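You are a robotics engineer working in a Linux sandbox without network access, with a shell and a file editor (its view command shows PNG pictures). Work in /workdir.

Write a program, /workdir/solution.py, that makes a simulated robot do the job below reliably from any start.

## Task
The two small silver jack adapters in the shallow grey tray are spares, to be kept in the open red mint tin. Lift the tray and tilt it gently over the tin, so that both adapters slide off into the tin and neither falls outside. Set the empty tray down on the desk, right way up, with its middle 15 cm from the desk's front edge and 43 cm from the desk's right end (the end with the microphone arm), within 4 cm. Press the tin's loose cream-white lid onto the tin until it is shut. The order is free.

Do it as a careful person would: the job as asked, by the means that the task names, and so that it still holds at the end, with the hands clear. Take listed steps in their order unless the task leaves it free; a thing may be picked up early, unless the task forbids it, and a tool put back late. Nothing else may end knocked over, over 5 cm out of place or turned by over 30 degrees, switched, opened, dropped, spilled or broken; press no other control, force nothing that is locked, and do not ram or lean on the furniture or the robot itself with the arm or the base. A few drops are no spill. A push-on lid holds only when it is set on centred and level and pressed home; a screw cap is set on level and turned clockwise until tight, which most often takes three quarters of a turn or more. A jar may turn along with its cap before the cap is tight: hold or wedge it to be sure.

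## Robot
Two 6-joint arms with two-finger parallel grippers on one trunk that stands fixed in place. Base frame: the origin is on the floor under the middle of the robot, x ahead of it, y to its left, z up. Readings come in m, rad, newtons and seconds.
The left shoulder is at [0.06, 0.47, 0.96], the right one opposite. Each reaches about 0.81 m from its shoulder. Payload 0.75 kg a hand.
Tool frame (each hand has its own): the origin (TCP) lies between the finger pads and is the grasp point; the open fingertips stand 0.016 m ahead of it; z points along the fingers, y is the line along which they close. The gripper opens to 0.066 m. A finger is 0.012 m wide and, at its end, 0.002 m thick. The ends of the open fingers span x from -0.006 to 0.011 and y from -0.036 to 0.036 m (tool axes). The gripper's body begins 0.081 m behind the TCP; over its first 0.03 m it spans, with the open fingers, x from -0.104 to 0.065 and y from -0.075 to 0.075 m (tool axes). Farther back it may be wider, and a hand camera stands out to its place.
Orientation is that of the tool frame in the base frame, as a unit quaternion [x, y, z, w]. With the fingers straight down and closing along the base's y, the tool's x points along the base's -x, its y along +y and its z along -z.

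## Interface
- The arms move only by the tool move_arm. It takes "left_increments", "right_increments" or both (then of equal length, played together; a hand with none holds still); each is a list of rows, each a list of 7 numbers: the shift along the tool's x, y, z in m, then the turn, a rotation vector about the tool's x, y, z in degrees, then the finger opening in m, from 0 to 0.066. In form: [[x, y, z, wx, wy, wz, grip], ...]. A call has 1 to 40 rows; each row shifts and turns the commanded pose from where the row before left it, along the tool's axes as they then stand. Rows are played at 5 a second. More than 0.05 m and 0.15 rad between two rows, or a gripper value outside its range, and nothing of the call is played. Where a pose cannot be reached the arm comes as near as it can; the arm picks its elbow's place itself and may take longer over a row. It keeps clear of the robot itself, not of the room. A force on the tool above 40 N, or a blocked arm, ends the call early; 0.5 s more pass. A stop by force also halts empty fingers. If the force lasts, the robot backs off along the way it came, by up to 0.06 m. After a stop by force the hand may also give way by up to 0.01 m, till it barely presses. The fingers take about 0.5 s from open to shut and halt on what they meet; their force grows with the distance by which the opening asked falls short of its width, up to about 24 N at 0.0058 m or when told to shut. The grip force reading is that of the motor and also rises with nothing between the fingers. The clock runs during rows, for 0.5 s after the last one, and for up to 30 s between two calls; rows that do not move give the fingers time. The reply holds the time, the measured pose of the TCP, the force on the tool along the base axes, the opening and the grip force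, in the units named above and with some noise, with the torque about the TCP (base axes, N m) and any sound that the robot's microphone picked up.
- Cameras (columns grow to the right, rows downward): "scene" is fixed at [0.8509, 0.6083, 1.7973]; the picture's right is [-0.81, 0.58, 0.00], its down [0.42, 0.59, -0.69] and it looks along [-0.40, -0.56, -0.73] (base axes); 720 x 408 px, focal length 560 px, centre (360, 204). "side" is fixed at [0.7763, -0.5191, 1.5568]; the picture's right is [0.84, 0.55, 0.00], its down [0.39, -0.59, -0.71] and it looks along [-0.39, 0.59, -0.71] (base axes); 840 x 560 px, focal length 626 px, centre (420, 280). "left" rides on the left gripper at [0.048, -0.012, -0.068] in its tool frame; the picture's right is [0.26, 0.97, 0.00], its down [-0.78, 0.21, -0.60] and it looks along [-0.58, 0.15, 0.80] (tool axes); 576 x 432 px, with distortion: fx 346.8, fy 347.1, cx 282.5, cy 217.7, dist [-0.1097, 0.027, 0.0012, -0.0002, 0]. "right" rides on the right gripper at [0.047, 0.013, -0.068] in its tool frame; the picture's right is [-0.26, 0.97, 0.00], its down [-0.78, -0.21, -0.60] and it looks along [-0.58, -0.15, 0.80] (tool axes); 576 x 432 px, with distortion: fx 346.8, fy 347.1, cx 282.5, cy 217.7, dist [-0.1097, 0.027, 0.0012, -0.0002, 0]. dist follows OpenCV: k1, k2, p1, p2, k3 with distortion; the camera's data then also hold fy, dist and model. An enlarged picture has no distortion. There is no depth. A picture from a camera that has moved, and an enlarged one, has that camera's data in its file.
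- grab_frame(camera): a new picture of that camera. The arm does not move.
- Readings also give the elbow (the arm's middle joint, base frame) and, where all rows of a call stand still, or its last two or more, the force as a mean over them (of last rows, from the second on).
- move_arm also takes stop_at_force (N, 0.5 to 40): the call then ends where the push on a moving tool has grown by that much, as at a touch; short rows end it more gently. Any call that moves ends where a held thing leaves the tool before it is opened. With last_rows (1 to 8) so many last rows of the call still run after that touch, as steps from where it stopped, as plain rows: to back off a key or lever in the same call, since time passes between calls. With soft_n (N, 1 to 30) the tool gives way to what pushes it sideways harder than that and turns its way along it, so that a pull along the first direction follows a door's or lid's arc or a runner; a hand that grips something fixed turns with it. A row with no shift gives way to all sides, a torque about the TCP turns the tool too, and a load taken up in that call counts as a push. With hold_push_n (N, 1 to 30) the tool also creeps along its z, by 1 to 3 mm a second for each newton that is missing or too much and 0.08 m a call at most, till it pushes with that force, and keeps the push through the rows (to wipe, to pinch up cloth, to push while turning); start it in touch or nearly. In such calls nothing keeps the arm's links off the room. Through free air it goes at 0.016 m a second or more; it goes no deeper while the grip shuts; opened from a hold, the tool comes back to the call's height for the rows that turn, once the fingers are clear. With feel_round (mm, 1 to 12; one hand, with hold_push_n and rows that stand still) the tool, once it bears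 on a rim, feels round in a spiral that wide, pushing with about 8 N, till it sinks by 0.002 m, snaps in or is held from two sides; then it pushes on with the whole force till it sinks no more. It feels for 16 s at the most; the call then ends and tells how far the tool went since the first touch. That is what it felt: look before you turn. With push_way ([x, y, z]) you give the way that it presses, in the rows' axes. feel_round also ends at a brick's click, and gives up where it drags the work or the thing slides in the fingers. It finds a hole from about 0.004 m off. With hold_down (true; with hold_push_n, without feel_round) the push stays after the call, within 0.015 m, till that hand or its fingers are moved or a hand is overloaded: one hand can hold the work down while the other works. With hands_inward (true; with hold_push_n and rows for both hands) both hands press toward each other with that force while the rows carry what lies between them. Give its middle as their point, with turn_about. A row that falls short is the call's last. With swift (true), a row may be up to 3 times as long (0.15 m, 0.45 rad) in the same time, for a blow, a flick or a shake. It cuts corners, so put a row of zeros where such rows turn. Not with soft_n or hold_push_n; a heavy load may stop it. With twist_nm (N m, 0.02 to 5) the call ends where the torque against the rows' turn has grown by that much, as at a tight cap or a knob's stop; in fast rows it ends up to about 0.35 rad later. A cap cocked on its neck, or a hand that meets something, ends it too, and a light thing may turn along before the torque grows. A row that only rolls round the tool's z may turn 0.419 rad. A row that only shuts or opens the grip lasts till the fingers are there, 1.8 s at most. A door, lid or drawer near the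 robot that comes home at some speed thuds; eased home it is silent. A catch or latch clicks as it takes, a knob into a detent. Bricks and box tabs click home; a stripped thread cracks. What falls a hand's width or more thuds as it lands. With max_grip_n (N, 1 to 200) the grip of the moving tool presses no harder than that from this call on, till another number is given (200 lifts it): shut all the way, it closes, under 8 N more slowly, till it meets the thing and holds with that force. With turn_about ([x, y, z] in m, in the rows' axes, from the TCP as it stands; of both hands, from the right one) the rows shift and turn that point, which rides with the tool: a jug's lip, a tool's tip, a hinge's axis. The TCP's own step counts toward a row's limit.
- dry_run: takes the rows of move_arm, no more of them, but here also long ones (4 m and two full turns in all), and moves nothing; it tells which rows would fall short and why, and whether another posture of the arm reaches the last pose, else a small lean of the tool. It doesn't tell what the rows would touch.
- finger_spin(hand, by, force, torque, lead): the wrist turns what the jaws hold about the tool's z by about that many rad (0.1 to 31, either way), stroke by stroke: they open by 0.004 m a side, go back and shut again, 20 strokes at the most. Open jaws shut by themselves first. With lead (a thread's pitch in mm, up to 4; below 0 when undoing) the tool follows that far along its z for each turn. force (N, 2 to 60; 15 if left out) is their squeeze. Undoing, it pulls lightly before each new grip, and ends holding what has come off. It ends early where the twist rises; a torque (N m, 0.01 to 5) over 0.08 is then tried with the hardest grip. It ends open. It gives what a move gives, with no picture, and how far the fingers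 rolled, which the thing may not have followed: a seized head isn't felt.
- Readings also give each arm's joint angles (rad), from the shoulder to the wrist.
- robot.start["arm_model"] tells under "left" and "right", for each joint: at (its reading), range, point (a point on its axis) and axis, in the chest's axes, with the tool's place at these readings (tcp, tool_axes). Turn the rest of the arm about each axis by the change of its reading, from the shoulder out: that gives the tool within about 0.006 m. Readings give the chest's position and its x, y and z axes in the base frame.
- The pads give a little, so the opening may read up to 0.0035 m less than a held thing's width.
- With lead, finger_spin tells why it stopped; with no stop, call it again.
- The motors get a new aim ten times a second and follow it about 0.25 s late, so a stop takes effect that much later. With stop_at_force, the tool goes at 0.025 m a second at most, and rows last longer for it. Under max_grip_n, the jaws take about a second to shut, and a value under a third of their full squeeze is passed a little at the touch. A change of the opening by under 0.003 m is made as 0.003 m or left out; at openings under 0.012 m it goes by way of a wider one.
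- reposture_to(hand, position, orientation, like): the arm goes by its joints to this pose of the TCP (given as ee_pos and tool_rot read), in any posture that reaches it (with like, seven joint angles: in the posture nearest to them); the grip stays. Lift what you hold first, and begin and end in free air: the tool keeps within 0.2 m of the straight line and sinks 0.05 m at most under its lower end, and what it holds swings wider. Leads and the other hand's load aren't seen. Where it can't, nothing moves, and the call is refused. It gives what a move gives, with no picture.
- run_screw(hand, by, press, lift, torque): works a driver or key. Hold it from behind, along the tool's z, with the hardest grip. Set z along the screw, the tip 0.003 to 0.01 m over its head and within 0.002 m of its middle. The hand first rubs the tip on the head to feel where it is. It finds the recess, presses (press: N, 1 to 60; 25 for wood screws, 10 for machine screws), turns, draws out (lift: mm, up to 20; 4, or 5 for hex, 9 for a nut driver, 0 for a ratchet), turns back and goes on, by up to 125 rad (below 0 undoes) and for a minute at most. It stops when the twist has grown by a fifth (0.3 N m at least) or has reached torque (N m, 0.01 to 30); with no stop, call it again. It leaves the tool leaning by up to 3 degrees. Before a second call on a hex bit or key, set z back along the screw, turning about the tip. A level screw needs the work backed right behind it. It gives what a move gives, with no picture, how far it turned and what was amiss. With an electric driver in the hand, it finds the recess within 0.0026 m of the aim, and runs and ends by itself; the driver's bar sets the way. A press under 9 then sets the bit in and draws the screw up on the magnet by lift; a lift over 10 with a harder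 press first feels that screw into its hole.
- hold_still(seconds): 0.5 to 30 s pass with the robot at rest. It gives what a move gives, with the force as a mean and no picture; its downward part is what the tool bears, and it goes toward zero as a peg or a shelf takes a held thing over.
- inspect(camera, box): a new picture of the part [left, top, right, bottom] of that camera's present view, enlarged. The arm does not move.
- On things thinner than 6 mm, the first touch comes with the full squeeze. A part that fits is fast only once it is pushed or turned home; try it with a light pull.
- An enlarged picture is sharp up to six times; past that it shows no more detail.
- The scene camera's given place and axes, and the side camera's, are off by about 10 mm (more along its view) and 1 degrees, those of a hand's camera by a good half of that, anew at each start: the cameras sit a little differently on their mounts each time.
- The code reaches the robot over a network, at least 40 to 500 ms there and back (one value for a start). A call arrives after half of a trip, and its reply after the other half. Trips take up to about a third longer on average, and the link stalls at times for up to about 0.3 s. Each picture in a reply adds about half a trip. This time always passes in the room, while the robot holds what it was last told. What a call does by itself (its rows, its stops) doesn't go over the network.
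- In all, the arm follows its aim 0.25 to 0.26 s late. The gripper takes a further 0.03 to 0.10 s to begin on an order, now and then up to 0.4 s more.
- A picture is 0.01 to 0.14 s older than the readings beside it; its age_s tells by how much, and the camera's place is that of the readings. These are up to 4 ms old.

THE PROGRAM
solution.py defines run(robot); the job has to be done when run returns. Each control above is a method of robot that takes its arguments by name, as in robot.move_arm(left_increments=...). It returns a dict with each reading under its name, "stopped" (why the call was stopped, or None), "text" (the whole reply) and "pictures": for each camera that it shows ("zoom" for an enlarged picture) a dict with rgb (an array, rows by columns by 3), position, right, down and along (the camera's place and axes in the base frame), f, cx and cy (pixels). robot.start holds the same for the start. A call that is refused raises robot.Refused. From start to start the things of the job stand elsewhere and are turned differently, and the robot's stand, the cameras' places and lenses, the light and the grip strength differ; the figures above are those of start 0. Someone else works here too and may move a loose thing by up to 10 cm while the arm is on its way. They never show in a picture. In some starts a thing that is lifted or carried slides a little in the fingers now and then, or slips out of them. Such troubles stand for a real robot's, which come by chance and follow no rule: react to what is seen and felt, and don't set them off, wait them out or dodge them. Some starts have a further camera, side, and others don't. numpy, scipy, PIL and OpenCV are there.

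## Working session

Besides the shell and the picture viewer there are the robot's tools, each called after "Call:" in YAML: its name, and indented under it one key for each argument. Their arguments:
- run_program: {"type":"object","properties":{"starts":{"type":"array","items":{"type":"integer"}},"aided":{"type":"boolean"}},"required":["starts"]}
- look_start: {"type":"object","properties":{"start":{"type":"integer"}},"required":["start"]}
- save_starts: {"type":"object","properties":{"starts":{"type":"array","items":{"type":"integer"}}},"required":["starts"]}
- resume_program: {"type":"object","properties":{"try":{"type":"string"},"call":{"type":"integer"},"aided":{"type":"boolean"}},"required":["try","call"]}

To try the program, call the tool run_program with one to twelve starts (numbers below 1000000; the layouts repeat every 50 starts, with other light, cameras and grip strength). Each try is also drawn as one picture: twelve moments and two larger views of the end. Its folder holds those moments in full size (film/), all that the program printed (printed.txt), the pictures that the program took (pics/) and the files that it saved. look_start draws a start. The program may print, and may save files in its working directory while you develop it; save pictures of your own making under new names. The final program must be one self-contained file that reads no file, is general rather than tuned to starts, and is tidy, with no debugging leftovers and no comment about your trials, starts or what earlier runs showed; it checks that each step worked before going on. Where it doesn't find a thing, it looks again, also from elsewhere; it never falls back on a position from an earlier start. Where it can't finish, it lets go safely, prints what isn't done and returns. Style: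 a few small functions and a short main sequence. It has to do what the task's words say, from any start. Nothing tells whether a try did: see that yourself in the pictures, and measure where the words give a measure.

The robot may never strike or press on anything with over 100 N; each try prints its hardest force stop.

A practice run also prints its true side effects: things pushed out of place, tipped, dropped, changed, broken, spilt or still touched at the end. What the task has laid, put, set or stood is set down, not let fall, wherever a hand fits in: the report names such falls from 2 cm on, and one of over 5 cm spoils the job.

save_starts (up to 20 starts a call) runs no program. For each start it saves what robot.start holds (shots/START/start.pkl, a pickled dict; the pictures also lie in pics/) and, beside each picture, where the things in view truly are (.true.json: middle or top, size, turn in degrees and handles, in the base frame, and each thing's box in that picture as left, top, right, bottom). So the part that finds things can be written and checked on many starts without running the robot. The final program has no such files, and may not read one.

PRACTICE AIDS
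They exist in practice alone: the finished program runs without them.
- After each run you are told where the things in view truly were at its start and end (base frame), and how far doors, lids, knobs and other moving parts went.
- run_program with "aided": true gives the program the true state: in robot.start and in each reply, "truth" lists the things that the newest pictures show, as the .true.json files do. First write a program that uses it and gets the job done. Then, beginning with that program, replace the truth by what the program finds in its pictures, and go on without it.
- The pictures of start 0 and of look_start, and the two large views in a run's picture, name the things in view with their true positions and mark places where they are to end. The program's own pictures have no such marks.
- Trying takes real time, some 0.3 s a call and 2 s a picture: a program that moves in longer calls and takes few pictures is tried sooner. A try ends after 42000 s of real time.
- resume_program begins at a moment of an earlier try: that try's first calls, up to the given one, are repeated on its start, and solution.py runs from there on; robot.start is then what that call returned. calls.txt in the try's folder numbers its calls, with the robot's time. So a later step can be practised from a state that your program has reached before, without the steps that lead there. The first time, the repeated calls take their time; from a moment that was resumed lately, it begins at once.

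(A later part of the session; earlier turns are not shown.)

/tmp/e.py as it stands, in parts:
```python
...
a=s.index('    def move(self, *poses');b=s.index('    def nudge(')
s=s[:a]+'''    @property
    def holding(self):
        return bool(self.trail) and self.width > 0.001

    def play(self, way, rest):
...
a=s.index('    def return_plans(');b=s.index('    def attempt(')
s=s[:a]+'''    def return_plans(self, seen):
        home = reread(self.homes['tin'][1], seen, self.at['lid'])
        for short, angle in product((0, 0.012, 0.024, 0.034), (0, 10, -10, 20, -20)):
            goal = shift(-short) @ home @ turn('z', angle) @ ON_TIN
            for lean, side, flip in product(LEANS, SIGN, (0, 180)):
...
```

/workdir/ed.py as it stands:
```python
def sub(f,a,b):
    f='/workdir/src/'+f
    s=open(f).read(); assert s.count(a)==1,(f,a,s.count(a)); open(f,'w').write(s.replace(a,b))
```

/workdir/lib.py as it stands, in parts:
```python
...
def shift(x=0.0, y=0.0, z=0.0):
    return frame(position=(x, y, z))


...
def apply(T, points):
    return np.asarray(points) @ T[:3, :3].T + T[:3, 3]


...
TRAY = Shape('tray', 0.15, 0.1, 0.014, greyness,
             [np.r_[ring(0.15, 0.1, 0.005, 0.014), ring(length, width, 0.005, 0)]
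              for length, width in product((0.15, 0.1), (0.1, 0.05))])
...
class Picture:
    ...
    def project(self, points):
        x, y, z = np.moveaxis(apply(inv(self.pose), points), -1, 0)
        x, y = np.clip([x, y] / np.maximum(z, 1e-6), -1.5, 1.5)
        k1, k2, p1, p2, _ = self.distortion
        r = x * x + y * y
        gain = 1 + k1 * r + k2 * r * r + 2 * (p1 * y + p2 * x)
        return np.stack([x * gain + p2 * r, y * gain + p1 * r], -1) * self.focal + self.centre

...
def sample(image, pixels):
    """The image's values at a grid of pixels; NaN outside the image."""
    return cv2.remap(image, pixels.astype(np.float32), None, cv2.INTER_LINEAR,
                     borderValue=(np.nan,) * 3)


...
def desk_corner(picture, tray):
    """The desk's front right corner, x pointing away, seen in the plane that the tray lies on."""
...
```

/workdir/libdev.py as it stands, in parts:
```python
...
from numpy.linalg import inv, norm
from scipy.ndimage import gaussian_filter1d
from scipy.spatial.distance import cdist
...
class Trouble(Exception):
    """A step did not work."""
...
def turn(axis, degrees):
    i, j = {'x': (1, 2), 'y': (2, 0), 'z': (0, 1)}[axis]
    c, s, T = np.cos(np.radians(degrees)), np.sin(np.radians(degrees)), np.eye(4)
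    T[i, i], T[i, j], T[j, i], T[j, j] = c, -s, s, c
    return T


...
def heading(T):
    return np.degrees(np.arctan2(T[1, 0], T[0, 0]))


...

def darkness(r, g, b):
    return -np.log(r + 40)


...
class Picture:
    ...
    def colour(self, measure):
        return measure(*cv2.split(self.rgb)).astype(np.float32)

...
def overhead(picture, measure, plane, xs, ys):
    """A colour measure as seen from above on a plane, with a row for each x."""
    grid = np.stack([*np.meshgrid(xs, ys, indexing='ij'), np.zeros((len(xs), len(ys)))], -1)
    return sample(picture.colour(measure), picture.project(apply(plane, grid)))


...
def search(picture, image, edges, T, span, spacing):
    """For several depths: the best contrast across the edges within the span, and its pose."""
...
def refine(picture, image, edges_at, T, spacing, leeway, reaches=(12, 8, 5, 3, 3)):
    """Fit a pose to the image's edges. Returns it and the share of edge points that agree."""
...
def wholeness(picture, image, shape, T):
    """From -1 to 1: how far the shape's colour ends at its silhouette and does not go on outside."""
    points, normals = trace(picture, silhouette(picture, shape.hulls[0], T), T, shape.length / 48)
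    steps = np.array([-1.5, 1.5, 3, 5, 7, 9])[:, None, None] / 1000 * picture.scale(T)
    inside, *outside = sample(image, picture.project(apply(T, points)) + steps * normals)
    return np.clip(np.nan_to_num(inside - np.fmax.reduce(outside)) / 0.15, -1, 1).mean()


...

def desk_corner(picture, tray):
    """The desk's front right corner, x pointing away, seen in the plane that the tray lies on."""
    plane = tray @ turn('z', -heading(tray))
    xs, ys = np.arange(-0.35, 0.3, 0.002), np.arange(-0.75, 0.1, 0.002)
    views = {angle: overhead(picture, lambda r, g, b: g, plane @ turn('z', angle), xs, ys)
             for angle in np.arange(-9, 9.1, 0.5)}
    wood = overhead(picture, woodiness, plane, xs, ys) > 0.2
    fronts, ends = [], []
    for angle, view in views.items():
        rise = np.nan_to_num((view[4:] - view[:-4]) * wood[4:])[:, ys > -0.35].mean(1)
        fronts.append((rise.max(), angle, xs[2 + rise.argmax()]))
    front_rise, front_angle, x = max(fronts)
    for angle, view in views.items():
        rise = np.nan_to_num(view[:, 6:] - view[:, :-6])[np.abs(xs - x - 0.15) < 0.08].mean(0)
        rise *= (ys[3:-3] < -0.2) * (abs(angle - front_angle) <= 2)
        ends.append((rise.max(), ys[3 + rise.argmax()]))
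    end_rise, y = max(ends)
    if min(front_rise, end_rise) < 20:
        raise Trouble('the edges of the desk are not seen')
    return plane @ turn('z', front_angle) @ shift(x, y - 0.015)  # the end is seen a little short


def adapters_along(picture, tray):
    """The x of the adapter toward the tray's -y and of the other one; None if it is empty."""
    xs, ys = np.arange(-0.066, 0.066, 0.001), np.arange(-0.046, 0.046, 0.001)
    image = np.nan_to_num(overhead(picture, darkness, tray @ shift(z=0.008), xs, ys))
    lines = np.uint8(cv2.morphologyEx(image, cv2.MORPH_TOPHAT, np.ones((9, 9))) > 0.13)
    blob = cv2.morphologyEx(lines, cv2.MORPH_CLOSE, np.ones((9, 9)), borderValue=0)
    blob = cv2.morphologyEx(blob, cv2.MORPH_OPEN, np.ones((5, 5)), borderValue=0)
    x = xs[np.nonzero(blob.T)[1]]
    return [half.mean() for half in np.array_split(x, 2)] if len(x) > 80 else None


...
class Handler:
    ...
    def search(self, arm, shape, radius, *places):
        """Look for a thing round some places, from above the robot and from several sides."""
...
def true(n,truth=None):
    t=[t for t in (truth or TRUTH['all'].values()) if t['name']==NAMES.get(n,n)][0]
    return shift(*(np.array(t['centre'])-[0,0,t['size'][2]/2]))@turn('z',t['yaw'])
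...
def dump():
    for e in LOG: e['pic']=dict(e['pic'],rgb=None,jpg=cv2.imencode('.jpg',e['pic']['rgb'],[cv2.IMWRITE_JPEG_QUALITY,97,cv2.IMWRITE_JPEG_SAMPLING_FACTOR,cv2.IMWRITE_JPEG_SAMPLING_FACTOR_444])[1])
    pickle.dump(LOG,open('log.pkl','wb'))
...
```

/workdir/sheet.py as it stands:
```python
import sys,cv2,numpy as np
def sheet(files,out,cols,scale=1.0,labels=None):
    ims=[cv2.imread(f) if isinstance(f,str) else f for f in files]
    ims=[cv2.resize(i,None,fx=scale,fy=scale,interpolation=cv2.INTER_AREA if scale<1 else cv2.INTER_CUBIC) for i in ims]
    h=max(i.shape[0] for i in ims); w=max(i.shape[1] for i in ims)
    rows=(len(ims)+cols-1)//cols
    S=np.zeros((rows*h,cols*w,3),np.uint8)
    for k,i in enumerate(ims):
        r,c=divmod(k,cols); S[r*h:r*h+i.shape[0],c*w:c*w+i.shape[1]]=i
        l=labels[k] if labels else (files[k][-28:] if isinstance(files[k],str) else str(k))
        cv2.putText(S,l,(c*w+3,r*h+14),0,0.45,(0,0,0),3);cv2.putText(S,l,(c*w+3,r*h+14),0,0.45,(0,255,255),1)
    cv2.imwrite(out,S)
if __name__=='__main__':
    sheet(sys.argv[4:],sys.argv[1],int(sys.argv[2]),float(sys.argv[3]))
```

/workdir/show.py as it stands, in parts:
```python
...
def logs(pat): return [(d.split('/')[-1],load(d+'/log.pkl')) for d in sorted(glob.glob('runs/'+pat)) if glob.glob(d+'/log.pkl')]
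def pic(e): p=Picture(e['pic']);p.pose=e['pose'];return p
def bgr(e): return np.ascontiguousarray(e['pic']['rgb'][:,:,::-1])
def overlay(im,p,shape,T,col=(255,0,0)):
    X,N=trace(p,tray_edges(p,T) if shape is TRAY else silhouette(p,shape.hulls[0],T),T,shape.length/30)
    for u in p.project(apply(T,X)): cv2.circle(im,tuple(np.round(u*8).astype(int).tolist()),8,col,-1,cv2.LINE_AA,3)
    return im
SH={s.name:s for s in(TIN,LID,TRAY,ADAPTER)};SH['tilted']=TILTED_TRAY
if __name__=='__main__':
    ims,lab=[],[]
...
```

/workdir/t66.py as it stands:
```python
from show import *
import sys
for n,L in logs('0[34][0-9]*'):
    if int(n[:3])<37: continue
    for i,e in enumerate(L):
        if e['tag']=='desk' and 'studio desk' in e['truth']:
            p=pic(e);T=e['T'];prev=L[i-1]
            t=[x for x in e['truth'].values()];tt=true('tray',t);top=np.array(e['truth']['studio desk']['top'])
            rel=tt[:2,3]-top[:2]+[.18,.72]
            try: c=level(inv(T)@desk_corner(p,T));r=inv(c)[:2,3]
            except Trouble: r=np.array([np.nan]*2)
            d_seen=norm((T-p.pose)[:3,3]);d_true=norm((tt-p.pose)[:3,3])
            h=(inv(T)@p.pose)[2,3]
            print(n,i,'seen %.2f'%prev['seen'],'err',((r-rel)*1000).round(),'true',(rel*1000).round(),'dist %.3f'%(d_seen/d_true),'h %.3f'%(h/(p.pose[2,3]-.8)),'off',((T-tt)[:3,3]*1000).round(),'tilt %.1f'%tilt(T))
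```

View /workdir/v/a.png

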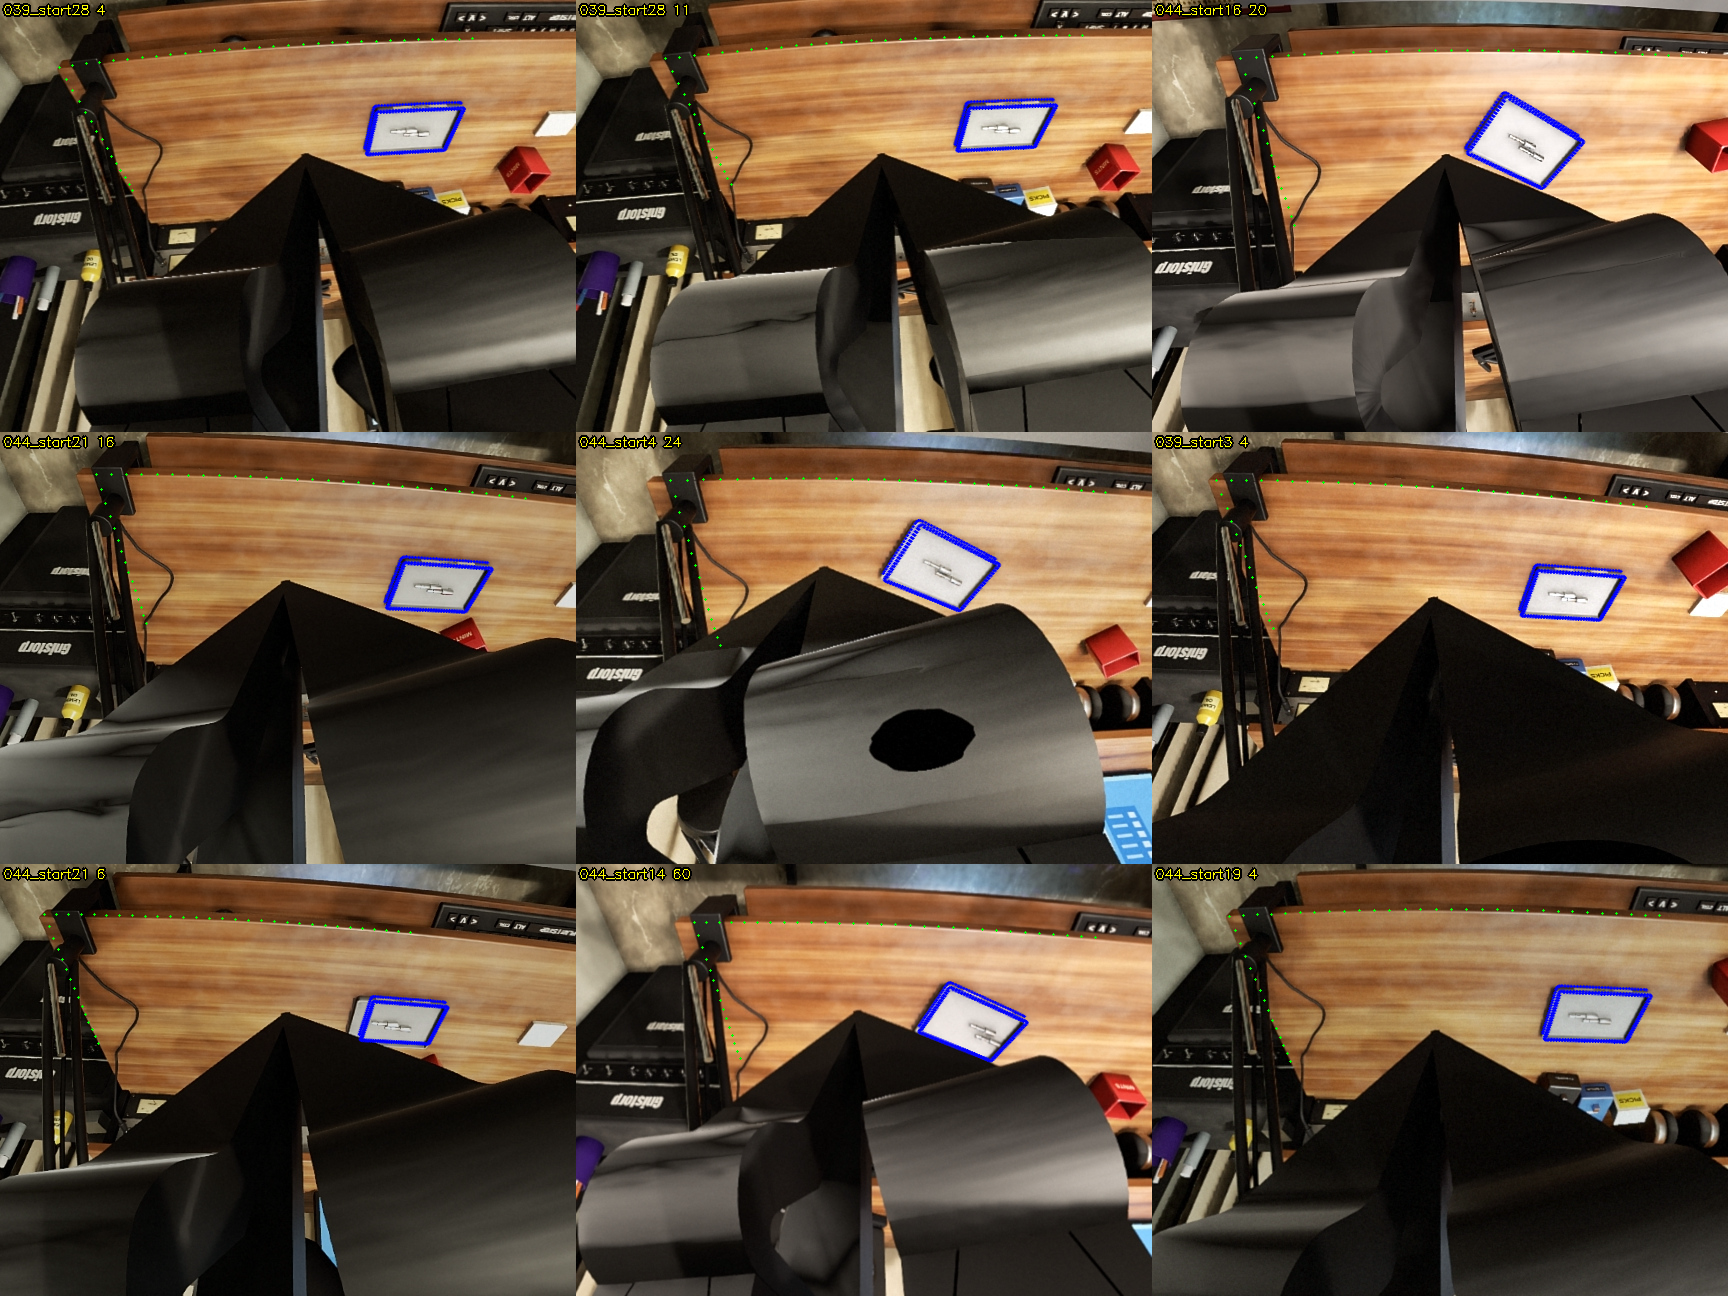

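```bash
cd /workdir; cat > t68.py <<'E'
from show import *
ims=[];lab=[]
for n,L in logs('0[34][0-9]*'):
    if int(n[:3])<37: continue
    k=0
    for i,e in enumerate(L):
        if e['tag']=='desk' and 'studio desk' in e['truth']:
            k+=1
            if k==2: continue
            p=pic(e);T=e['T']
            c=desk_corner(p,T)@shift(0,0.015)
            xs,ys=np.arange(-.04,.1,.001),np.arange(-.1,.08,.001)
            grid=np.stack([*np.meshgrid(xs,ys,indexing='ij'),np.zeros((len(xs),len(ys)))],-1)
            im=np.nan_to_num(sample(bgr(e).astype(np.float32),p.project(apply(c,grid)))).astype(np.uint8)
            tt=true('tray',list(e['truth'].values()));top=np.array(e['truth']['studio desk']['top'])
            rel=tt[:2,3]-top[:2]+[.18,.72]
            tc=apply(inv(c),T[:3,3])[:2]-rel
            cv2.circle(im,(int(100+tc[1]*1000),int(40+tc[0]*1000)),2,(0,255,0),-1)
            ims.append(im);lab.append(f'{n[9:]} {i}')
sheet(ims,'v/a.png',9,1.1,lab)
E
python3 t68.py; for r in 039_start28 044_start16 044_start11 044_start4 044_start19 039_start3 044_start17 039_start15; do echo $r; grep -E "(examine|take) tray" runs/$r/trace.txt | awk '{printf "%s %s E %s | ", substr($3,1,2),$5,$NF} END{print ""}' | cut -c1-420; done
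```

```text
039_start28
ex 0.72 E 1,-4,-11/3 | ex 0.71 E 2,-3,-12/3 | ta 0.38 E 4,-10,-12/3 | ex 0.72 E 1,-2,-11/3 | ta 0.37 E -6,-2,-6/4 | 
044_start16
ex 0.74 E 5,9,-1/4 | ex 0.72 E 5,9,-1/4 | ta 0.57 E 11,13,4/4 | ex 0.75 E 8,6,-0/4 | ta 0.54 E 15,8,2/5 | ex 0.71 E 6,7,-1/4 | ta 0.45 E -1,-6,-15/3 | 
044_start11
ex 0.77 E -1,12,1/-0 | ex 0.77 E -1,12,1/-0 | ta 0.36 E -1,6,-8/0 | ex 0.71 E 1,11,1/-0 | ta 0.35 E 1,8,-10/-1 | 
044_start4
ex 0.67 E 4,-9,-14/0 | ex 0.73 E 18,-7,-28/-1 | ta 0.24 E 41,-13,-21/0 | ex 0.65 E 4,-10,-13/-0 | ta 0.31 E 21,-17,-9/-0 | ex 0.72 E 4,-10,-12/-0 | ta 0.30 E 19,-17,-10/-0 | ex 0.68 E 4,-9,-13/0 | ta 0.28 E 20,-16,-7/-0 | ex 0.67 E 4,-9,-13/0 | ta 0.28 E 23,-18,-11/-0 | ex 0.73 E 4,-9,-13/0 | ta 0.25 E -2,-9,-19/1 | 
044_start19
ex 0.83 E -4,1,-6/-3 | ex 0.83 E -3,1,-5/-3 | ta 0.40 E -6,2,-8/-3 | ex 0.72 E -3,1,-7/-3 | ta 0.30 E 3,8,-7/-3 | 
039_start3
ex 0.72 E 7,-1,-6/-2 | ex 0.72 E 7,-1,-6/-2 | ta 0.42 E 17,1,-13/-2 | ex 0.71 E 7,-3,-5/-1 | ta 0.34 E -0,-6,-10/-1 | 
044_start17
ex 0.73 E 16,2,-20/2 | ex 0.75 E 2,1,-6/2 | ta 0.32 E 9,-3,-1/2 | ex 0.75 E 2,1,-5/2 | ta 0.31 E -3,-2,-7/2 | 
039_start15
ex 0.63 E 3,10,2/-0 | ex 0.62 E 3,10,2/-0 | ta 0.43 E 16,6,-12/0 | ex 0.65 E 5,9,1/-0 | ta 0.62 E 3,2,-7/-1 | ex 0.70 E 4,9,2/-0 | ta 0.44 E 2,6,-4/-0 | 
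```

View /workdir/v/a.png

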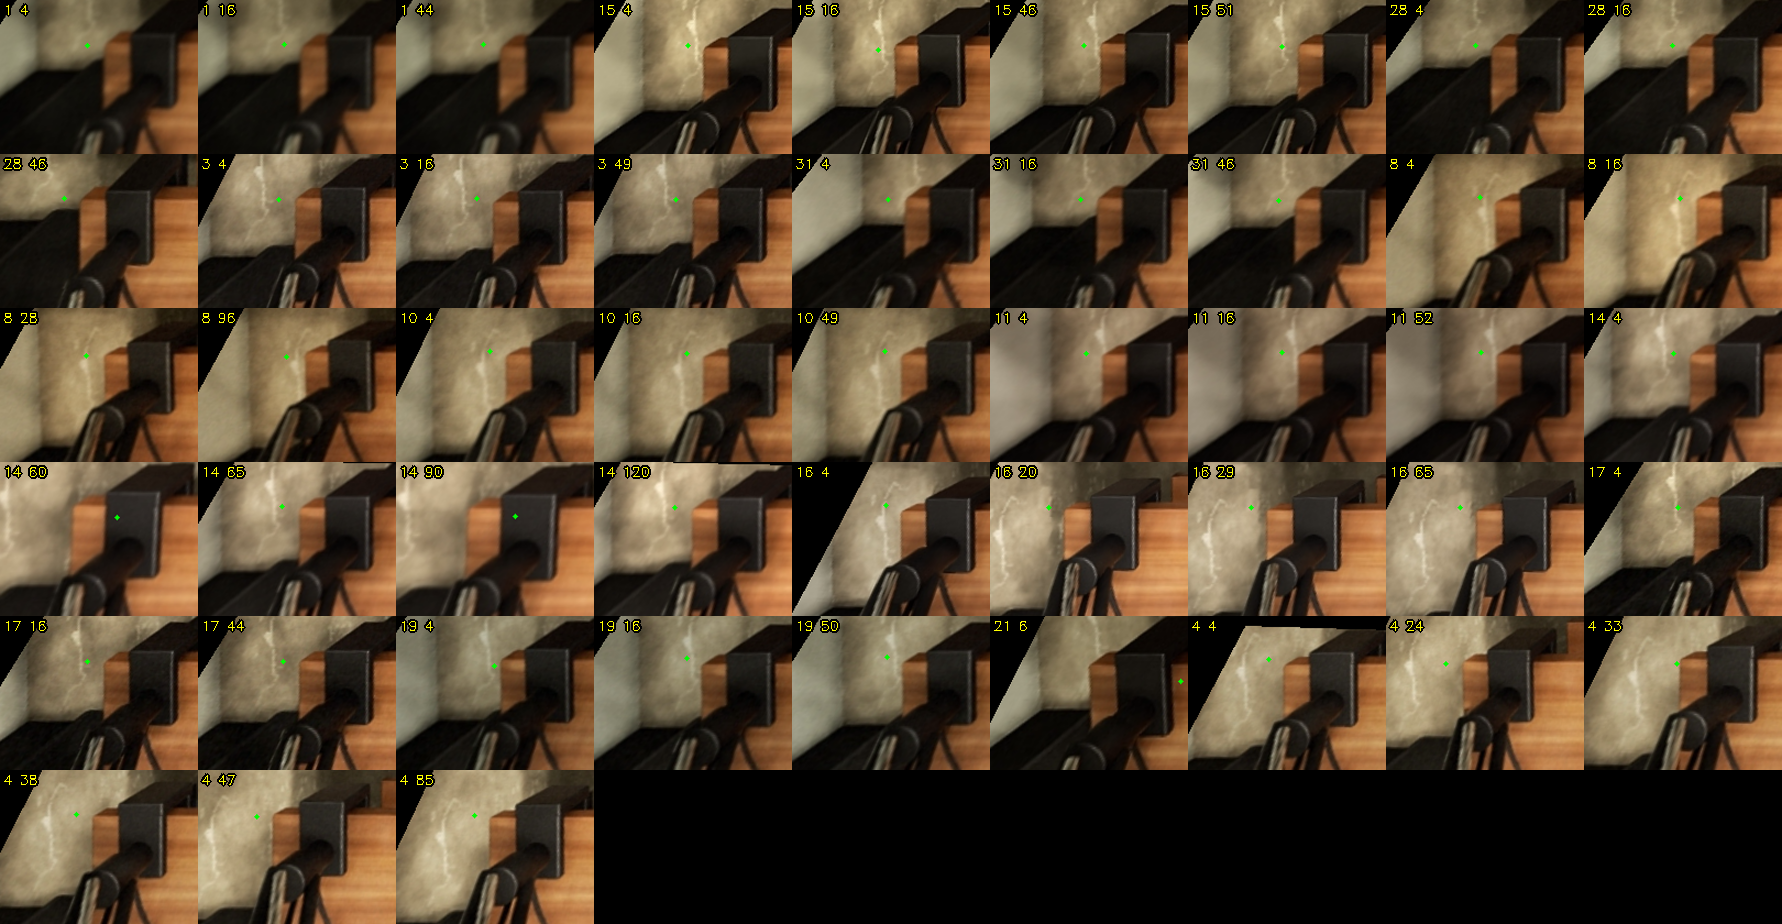

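```bash
cd /workdir; cat > t69.py <<'E'
from show import *
ims=[];lab=[]
for n,L in logs('0[34][0-9]*'):
    if int(n[:3])<37: continue
    for i,e in enumerate(L):
        if e.get('shape')=='tray' and e['tag'] in('examine','measure_desk') and 'badge blank tray' in e['truth'] and e['seen']>.55:
            p=pic(e);T=e['T'];tt=true('tray',list(e['truth'].values()))
            r=norm((T-p.pose)[:3,3])/norm((tt-p.pose)[:3,3])
            if abs(r-1.015)>(0.04 if e['tag']=='examine' else 0.022):
                im=bgr(e);overlay(im,p,TRAY,T);ims.append(im);lab.append(f"{n} {i} {e['tag'][:2]} {r:.3f} {e['seen']:.2f}")
print(lab)
sheet(ims[:12],'v/a.png',4,0.8,lab[:12])
E
python3 t69.py
```

```text
['040_start8 2 ex 1.093 0.59', '041_start8 3 ex 1.095 0.59', '043_start8 3 ex 1.104 0.60', '044_start14 35 me 1.099 0.55', '044_start14 36 me 1.097 0.57', '044_start14 59 me 1.089 0.60', '044_start14 89 me 1.086 0.56', '044_start17 6 ex 1.099 0.73', '044_start21 5 me 1.192 0.57', '044_start4 16 ex 1.113 0.73']
```

View /workdir/v/a.png

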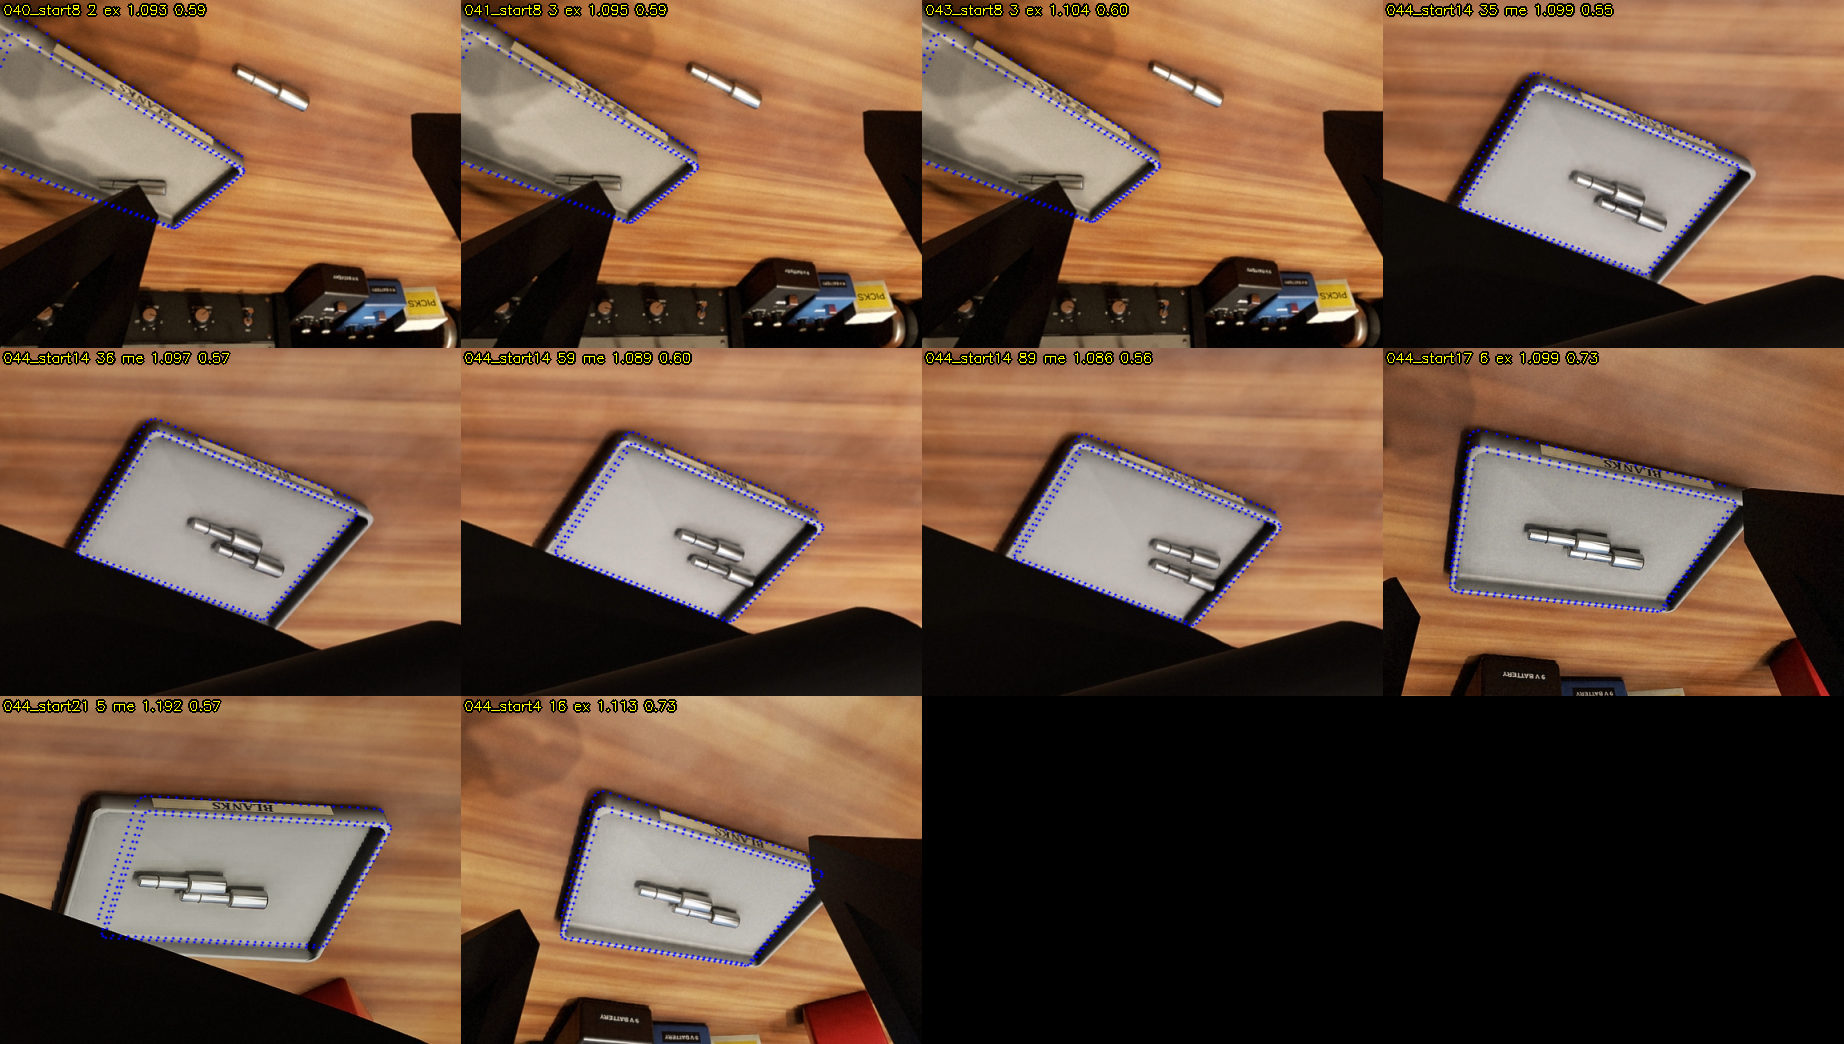

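```bash
cd /workdir; cat > t70.py <<'E'
from show import *
import libdev as lib
from multiprocessing import Pool
def fits_of(picture,shape,guess,span,turns,axis,sway):
    image, spacing = picture.colour(shape.colour), shape.length / 12
    leeway, fits = (0.03, 0.03, 0.03, sway, sway, sway), []
    for hull in shape.hulls:
        edges_at = partial(outline, picture, hull, shape.hollows)
        starts = [start for T in (guess @ turn(axis, angle) for angle in turns)
                  for start in search(picture, image, edges_at(T), T, span, spacing)]
        starts = sorted(starts, key=lambda start: -start[0])[:4 + 3 * len(turns[:4])]
        fits += [refine(picture, image, edges_at, T, spacing / 4, leeway) for _, T in starts]
    im2, edges_at = picture.colour(whiteness), partial(tray_edges, picture)
    fits = [refine(picture, im2, edges_at, T, spacing / 4, leeway, (5, 3, 3)) for T, _ in fits]
    return [(T,s,wholeness(picture,image,shape,T)) for T,s in fits]
def job(d):
    out=[]
    for n,L in logs(d):
      for i,e in enumerate(L):
        if e.get('shape')=='tray' and e['tag'] in('examine','measure_desk','take','search') and 'badge blank tray' in e['truth'] and 'guess' in e:
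            p=pic(e);tt=true('tray',list(e['truth'].values()))
            out.append((n,i,e['tag'],p.pose,tt,e['guess'],fits_of(p,TRAY,e['guess'],e['span'],e['turns'],'z',e['sway'])))
    return out
if __name__=='__main__':
    ds=[d.split('/')[-1] for d in sorted(glob.glob('runs/03[79]*')+glob.glob('runs/044*'))]
    R=sum(Pool(2).map(job,ds,1),[]);pickle.dump(R,open('v/t70.pkl','wb'));print(len(R))
E
time OMP_NUM_THREADS=1 python3 t70.py
```

```text
Still running in the background as job /tmp/bash_jobs.1000/569b44cf548f (pid 3604).
```

```bash
cd /workdir; cat > e1.py <<'E'
from ed import sub
import re
s=open('src/b_vision.py').read()
a=s.index('def desk_corner');b=s.index('def adapters_along')
s=s[:a]+'''def desk_corner(picture, tray):
    """The desk's front right corner, x pointing away, seen in the plane that the tray lies on."""
    xs, ys, edges = np.arange(-0.35, 0.3, 0.002), np.arange(-0.35, 0.1, 0.002), []
    for angle in np.arange(-9, 9.1, 0.5):
        plane = tray @ turn('z', angle - heading(tray))
        green = overhead(picture, lambda r, g, b: g, plane, xs, ys)
        wood = overhead(picture, woodiness, plane, xs, ys) > 0.2
        rise = np.nan_to_num((green[4:] - green[:-4]) * wood[4:]).mean(1)
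        edges.append((rise.max(), plane @ shift(xs[2 + rise.argmax()])))
    rise, front = max(edges, key=lambda edge: edge[0])
    xs, ys = np.arange(0.01, 0.035, 0.002), np.arange(-0.75, 0, 0.002)
    strip = overhead(picture, warmth, front, xs, ys).mean(0)
    end = binary_opening(strip > 0.65 * np.median(strip[-150:]), np.ones(5)).argmax()
    if rise < 20 or end < 6 or np.isnan(strip[end - 6]):
        raise Trouble('the edges of the desk are not seen')
    return front @ shift(y=ys[end] - 0.01)  # the end is seen a little short


'''+s[b:]
s=s.replace('''def darkness(r, g, b):''','''def warmth(r, g, b):
    return np.log((r + 10) / (g + 10))


def darkness(r, g, b):''')
open('src/b_vision.py','w').write(s)
sub('a_geometry.py','from scipy.ndimage import gaussian_filter1d','from scipy.ndimage import binary_opening, gaussian_filter1d')
E
PYTHONPATH=. python3 e1.py; mkdir -p new; cat src/[a-z]_*.py src/dev.py > new/libdev.py; cp show.py sheet.py t66.py new/; PYTHONPATH=new python3 new/t66.py | awk '{print $1,$2,$4,$5,$6,$7,$8, $13,$14,$15}' | sed 's/044_start//;s/039_start//' | cut -c1-48 | paste - - -
```

```text
Traceback (most recent call last):
  File "/workdir/new/t66.py", line 1, in <module>
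    from show import *
  File "/workdir/new/show.py", line 1, in <module>
    from libdev import *
  File "/workdir/new/libdev.py", line 11, in <module>
    import cv2
ModuleNotFoundError: No module named 'cv2'
```

```bash
cd /workdir; echo $PYTHONPATH; python3 new/t66.py | sed 's/044_start//;s/039_start//;s/043_start//;s/true.*dist//;s/off.*//;s/seen//' | paste - - -
```

```text
1 4  0.72 err [ 2. -2.]  1.008 h 1.012 	1 11  0.72 err [ 2. -0.]  1.008 h 1.011 	1 16  0.74 err [ 1. -1.]  1.010 h 1.011 
1 44  0.74 err [ 1. -2.]  1.009 h 1.011 	15 4  0.75 err [ 2. -2.]  1.009 h 1.010 	15 11  0.74 err [ 2. -2.]  1.009 h 1.010 
15 16  0.73 err [ 6. -5.]  1.030 h 1.021 	15 46  0.75 err [ 2. -6.]  1.009 h 1.013 	15 51  0.75 err [ 3. -4.]  1.010 h 1.013 
28 4  0.74 err [ 2. -0.]  1.012 h 1.011 	28 11  0.73 err [ 2. -0.]  1.011 h 1.010 	28 16  0.75 err [ 2. -1.]  1.016 h 1.012 
28 46  0.75 err [ 1. -1.]  1.013 h 1.012 	3 4  0.74 err [ 2. -2.]  1.014 h 1.009 	3 11  0.75 err [ 2. -2.]  1.014 h 1.010 
3 16  0.76 err [ 1. -4.]  1.014 h 1.011 	3 49  0.76 err [ 2. -5.]  1.015 h 1.010 	31 4  0.75 err [ 2. -2.]  1.005 h 1.005 
31 11  0.73 err [ 2. -0.]  1.004 h 1.005 	31 16  0.76 err [ 2. -1.]  1.006 h 1.008 	31 46  0.76 err [ 3. -3.]  1.006 h 1.007 
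8 4  0.75 err [-0. 52.]  1.009 h 1.011 	8 11  0.73 err [-0. 62.]  1.009 h 1.011 	8 16  0.76 err [ 1. -4.]  1.010 h 1.011 
8 28  0.68 err [ 4. -5.]  1.026 h 1.013 	8 63  0.76 err [ 3. -6.]  1.027 h 1.015 	8 96  0.76 err [ 5. -7.]  1.028 h 1.017 
10 4  0.74 err [-0. -2.]  1.014 h 1.016 	10 11  0.75 err [-0. -2.]  1.014 h 1.015 	10 16  0.76 err [ 2. -5.]  1.014 h 1.016 
10 49  0.78 err [-0. -5.]  1.014 h 1.016 	11 4  0.75 err [ 2. -4.]  1.000 h 1.008 	11 11  0.75 err [ 2. -4.]  1.000 h 1.008 
11 16  0.76 err [ 1. -4.]  1.000 h 1.008 	11 52  0.76 err [ 1. -5.]  1.000 h 1.008 	14 4  0.74 err [ 2. -2.]  1.008 h 1.010 
14 11  0.68 err [ 2. -2.]  1.007 h 1.009 	14 60  0.60 err [11. 53.]  1.089 h 1.107 	14 65  0.76 err [ 1. -5.]  1.007 h 1.009 
14 90  0.56 err [10. 55.]  1.086 h 1.115 	14 120  0.75 err [ 2. -4.]  1.007 h 1.010 	16 4  0.74 err [ 2. -2.]  1.019 h 1.015 
16 11  0.70 err [nan nan]  1.018 h 1.015 	16 20  0.82 err [ 4. -4.]  1.016 h 1.018 	16 29  0.81 err [ 2. -2.]  1.016 h 1.018 
16 65  0.78 err [ 2. -2.]  1.016 h 1.018 	17 4  0.74 err [ 2. -4.]  1.013 h 1.013 	17 11  0.74 err [ 2. -2.]  1.012 h 1.013 
17 16  0.77 err [ 2. -4.]  1.014 h 1.014 	17 44  0.76 err [ 2. -4.]  1.014 h 1.014 	19 4  0.70 err [-0.  6.]  1.026 h 1.039 
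19 11  0.70 err [-0.  6.]  1.025 h 1.038 	19 16  0.76 err [ 3. -5.]  1.001 h 1.007 	19 50  0.76 err [-2. -5.]  1.001 h 1.006 
21 6  0.57 err [20. 94.]  1.192 h 1.202 	21 16  0.74 err [ 2. -2.]  1.018 h 1.014 	4 4  0.73 err [ 2. 22.]  1.018 h 1.016 
4 19  0.62 err [ 3. 12.]  1.037 h 1.048 	4 24  0.77 err [ 6. -5.]  1.034 h 1.013 	4 33  0.58 err [4. 9.]  1.033 h 1.050 
4 38  0.78 err [ 3. -4.]  1.019 h 1.014 	4 47  0.60 err [nan nan]  1.019 h 1.019 	4 85  0.65 err [ 2. -2.]  1.019 h 1.018 
```

```bash
cd /workdir; cat > new/t71.py <<'E'
from show import *
for r,i in [('039_start8',4),('039_start8',11),('044_start4',4),('044_start16',11),('044_start4',47),('039_start1',4),('039_start31',4),('044_start21',16),('044_start14',4)]:
    e=logs(r)[0][1][i];p=pic(e);tray=e['T']
    xs, ys, edges = np.arange(-0.35, 0.3, 0.002), np.arange(-0.35, 0.1, 0.002), []
    for angle in np.arange(-9, 9.1, 0.5):
        plane = tray @ turn('z', angle - heading(tray))
        green = overhead(p, lambda r, g, b: g, plane, xs, ys)
        wood = overhead(p, woodiness, plane, xs, ys) > 0.2
        rise = np.nan_to_num((green[4:] - green[:-4]) * wood[4:]).mean(1)
        edges.append((rise.max(), plane @ shift(xs[2 + rise.argmax()])))
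    rise, front = max(edges, key=lambda edge: edge[0])
    xs, ys = np.arange(0.01, 0.035, 0.002), np.arange(-0.75, 0, 0.002)
    for m in (warmth,lambda r,g,b:np.log((r+10)*(b+10)**.5/(g+10)**1.5)):
        strip = overhead(p, m, front, xs, ys).mean(0);med=np.median(strip[-150:])
        print(r[4:],i,'%.0f %.2f'%(rise,med),' '.join('%.0f'%v for v in (strip/med*10)[40:160:3]))
E
python3 new/t71.py
```

```text
start8 4 99 0.23 nan nan nan nan nan nan nan nan nan 4 4 4 5 7 8 8 7 6 6 6 5 5 10 21 21 21 18 7 7 6 7 6 6 24 24 24 23 22 21 19
start8 4 99 0.08 nan nan nan nan nan nan nan nan nan -4 -4 -4 -4 -1 1 0 -1 -3 -3 -3 -3 -3 5 25 27 24 19 4 7 2 5 3 4 35 27 27 25 23 23 20
start8 11 100 0.23 nan nan nan nan nan nan nan nan 4 4 5 5 8 8 8 7 6 6 6 5 6 7 10 21 21 21 20 7 7 6 8 6 6 20 24 24 23 23 22 20
start8 11 100 0.07 nan nan nan nan nan nan nan nan -5 -4 -5 -4 1 0 -1 -3 -3 -4 -4 -4 -3 -2 6 25 26 25 26 4 4 6 8 2 2 27 30 28 26 25 25 21
start4 4 84 0.15 nan nan nan nan nan nan nan nan nan nan nan nan nan 6 5 5 4 6 7 7 7 8 16 27 26 27 24 5 6 4 5 4 5 26 31 29 28 26 24 22
start4 4 84 0.06 nan nan nan nan nan nan nan nan nan nan nan nan nan -6 -6 -4 -5 -5 -4 -4 -4 -2 11 25 24 27 26 0 2 -4 3 -0 2 27 30 27 23 19 17 17
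start16 11 99 0.17 nan nan nan nan nan nan nan nan nan nan 7 7 7 6 5 5 4 4 5 6 6 6 10 25 24 24 21 5 4 5 4 4 4 22 28 28 27 26 25 22
start16 11 99 0.09 nan nan nan nan nan nan nan nan nan nan 0 1 0 -0 -2 -2 -1 -1 -1 -0 -1 0 5 22 22 22 22 5 3 4 4 2 3 27 25 24 22 21 20 18
start4 47 95 0.19 nan nan nan nan nan nan nan nan nan nan nan nan nan nan nan nan nan nan nan nan 4 7 7 7 6 5 5 4 3 4 5 5 5 5 5 6 6 9 22 23
start4 47 95 0.07 nan nan nan nan nan nan nan nan nan nan nan nan nan nan nan nan nan nan nan nan -5 -2 -0 -2 -3 -4 -4 -4 -4 -4 -4 -4 -4 -4 -4 -4 -2 5 27 29
start1 4 92 0.31 nan nan nan nan 1 1 1 1 1 1 1 1 2 3 3 3 3 3 3 3 3 2 10 13 14 14 13 6 2 2 2 2 2 6 15 15 15 15 15 14
start1 4 92 0.15 nan nan nan nan -5 -5 -5 -5 -6 -6 -5 -5 -4 -3 -2 -2 -2 -2 -3 -3 -3 -4 6 11 11 11 11 3 -0 0 0 -1 -0 5 12 11 11 10 10 11
start31 4 104 0.33 nan nan nan nan 1 1 1 1 1 1 1 1 1 2 2 2 3 4 4 4 4 4 7 13 14 14 12 4 3 2 3 3 3 10 15 16 16 15 15 14
start31 4 104 0.15 nan nan nan nan -2 -3 -3 -3 -3 -3 -3 -3 -3 -3 -3 -2 -0 0 0 1 1 0 5 12 12 13 11 2 2 -2 2 4 3 12 13 14 14 14 13 14
start21 16 97 0.22 nan nan nan nan nan 2 2 3 5 5 5 5 5 4 4 4 4 5 5 5 5 5 7 19 19 20 18 5 3 4 3 4 3 8 20 21 20 19 19 17
start21 16 97 0.09 nan nan nan nan nan -8 -7 -5 -3 -4 -3 -3 -3 -5 -6 -5 -5 -4 -4 -4 -4 -4 -0 19 19 20 19 2 -4 2 2 2 -1 9 20 18 17 16 15 14
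start14 4 105 0.25 nan nan nan nan nan nan 2 2 2 2 3 5 5 6 6 5 5 5 5 5 5 5 7 18 18 19 17 6 3 4 3 4 4 12 20 21 21 20 18 16
start14 4 105 0.14 nan nan nan nan nan nan -2 -2 -2 -2 -1 1 1 1 1 1 0 0 0 -0 1 1 3 15 16 16 15 6 2 4 2 3 4 14 17 17 17 15 14 12
```

```bash
cd /workdir; cat > e1.py <<'E'
from ed import sub
sub('b_vision.py','''def warmth(r, g, b):
    return np.log((r + 10) / (g + 10))


''','')
sub('b_vision.py','''    strip = overhead(picture, warmth, front, xs, ys).mean(0)
    end = binary_opening(strip > 0.65 * np.median(strip[-150:]), np.ones(5)).argmax()
''','''    strip = overhead(picture, redness, front, xs, ys).mean(0)
    end = binary_opening(strip > 0.55 * np.percentile(np.nan_to_num(strip), 90), np.ones(5)).argmax()
''')
E
python3 e1.py; cat src/[a-z]_*.py src/dev.py > new/libdev.py; python3 new/t66.py | sed 's/044_start//;s/039_start//;s/043_start//;s/true.*dist//;s/off.*//;s/seen//' | paste - - - -
```

```text
1 4  0.72 err [ 2. -4.]  1.008 h 1.012 	1 11  0.72 err [ 2. -4.]  1.008 h 1.011 	1 16  0.74 err [ 1. -3.]  1.010 h 1.011 	1 44  0.74 err [ 1. -4.]  1.009 h 1.011 
15 4  0.75 err [ 2. -4.]  1.009 h 1.010 	15 11  0.74 err [ 2. -4.]  1.009 h 1.010 	15 16  0.73 err [ 6. -5.]  1.030 h 1.021 	15 46  0.75 err [ 2. -6.]  1.009 h 1.013 
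15 51  0.75 err [ 3. -6.]  1.010 h 1.013 	28 4  0.74 err [ 2. -2.]  1.012 h 1.011 	28 11  0.73 err [ 2. -2.]  1.011 h 1.010 	28 16  0.75 err [ 2. -3.]  1.016 h 1.012 
28 46  0.75 err [ 1. -1.]  1.013 h 1.012 	3 4  0.74 err [ 2. -6.]  1.014 h 1.009 	3 11  0.75 err [ 2. -4.]  1.014 h 1.010 	3 16  0.76 err [ 1. -4.]  1.014 h 1.011 
3 49  0.76 err [ 2. -5.]  1.015 h 1.010 	31 4  0.75 err [ 2. -6.]  1.005 h 1.005 	31 11  0.73 err [ 2. -4.]  1.004 h 1.005 	31 16  0.76 err [ 2. -3.]  1.006 h 1.008 
31 46  0.76 err [ 3. -5.]  1.006 h 1.007 	8 4  0.75 err [-0. -4.]  1.009 h 1.011 	8 11  0.73 err [-0. -4.]  1.009 h 1.011 	8 16  0.76 err [ 1. -6.]  1.010 h 1.011 
8 28  0.68 err [ 4. -7.]  1.026 h 1.013 	8 63  0.76 err [ 3. -8.]  1.027 h 1.015 	8 96  0.76 err [ 5. -7.]  1.028 h 1.017 	10 4  0.74 err [-0. -4.]  1.014 h 1.016 
10 11  0.75 err [-0. -6.]  1.014 h 1.015 	10 16  0.76 err [ 2. -5.]  1.014 h 1.016 	10 49  0.78 err [-0. -5.]  1.014 h 1.016 	11 4  0.75 err [ 2. -6.]  1.000 h 1.008 
11 11  0.75 err [ 2. -6.]  1.000 h 1.008 	11 16  0.76 err [ 1. -6.]  1.000 h 1.008 	11 52  0.76 err [ 1. -5.]  1.000 h 1.008 	14 4  0.74 err [ 2. -4.]  1.008 h 1.010 
14 11  0.68 err [ 2. -4.]  1.007 h 1.009 	14 60  0.60 err [11. 51.]  1.089 h 1.107 	14 65  0.76 err [ 1. -5.]  1.007 h 1.009 	14 90  0.56 err [10. 55.]  1.086 h 1.115 
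14 120  0.75 err [ 2. -6.]  1.007 h 1.010 	16 4  0.74 err [ 2. -4.]  1.019 h 1.015 	16 11  0.70 err [ 2. -4.]  1.018 h 1.015 	16 20  0.82 err [ 4. -4.]  1.016 h 1.018 
16 29  0.81 err [ 2. -4.]  1.016 h 1.018 	16 65  0.78 err [ 2. -4.]  1.016 h 1.018 	17 4  0.74 err [ 2. -6.]  1.013 h 1.013 	17 11  0.74 err [ 2. -4.]  1.012 h 1.013 
17 16  0.77 err [ 2. -6.]  1.014 h 1.014 	17 44  0.76 err [ 2. -6.]  1.014 h 1.014 	19 4  0.70 err [-0.  4.]  1.026 h 1.039 	19 11  0.70 err [-0.  4.]  1.025 h 1.038 
19 16  0.76 err [ 3. -7.]  1.001 h 1.007 	19 50  0.76 err [-2. -5.]  1.001 h 1.006 	21 6  0.57 err [20. 92.]  1.192 h 1.202 	21 16  0.74 err [ 2. -6.]  1.018 h 1.014 
4 4  0.73 err [ 2. -4.]  1.018 h 1.016 	4 19  0.62 err [ 3. 12.]  1.037 h 1.048 	4 24  0.77 err [ 6. -7.]  1.034 h 1.013 	4 33  0.58 err [4. 7.]  1.033 h 1.050 
4 38  0.78 err [ 3. -6.]  1.019 h 1.014 	4 47  0.60 err [ 3. -4.]  1.019 h 1.019 	4 85  0.65 err [ 2. -4.]  1.019 h 1.018 	
```

```bash
cat /tmp/bash_jobs.1000/569b44cf548f/stdout /tmp/bash_jobs.1000/569b44cf548f/stderr; ps aux | grep t70 | head -5
```

```text
607

real	11m25.151s
user	15m41.050s
sys	0m0.734s
agent     3718  0.0  0.0   4320  2692 ?        S    05:06   0:00 grep t70
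```

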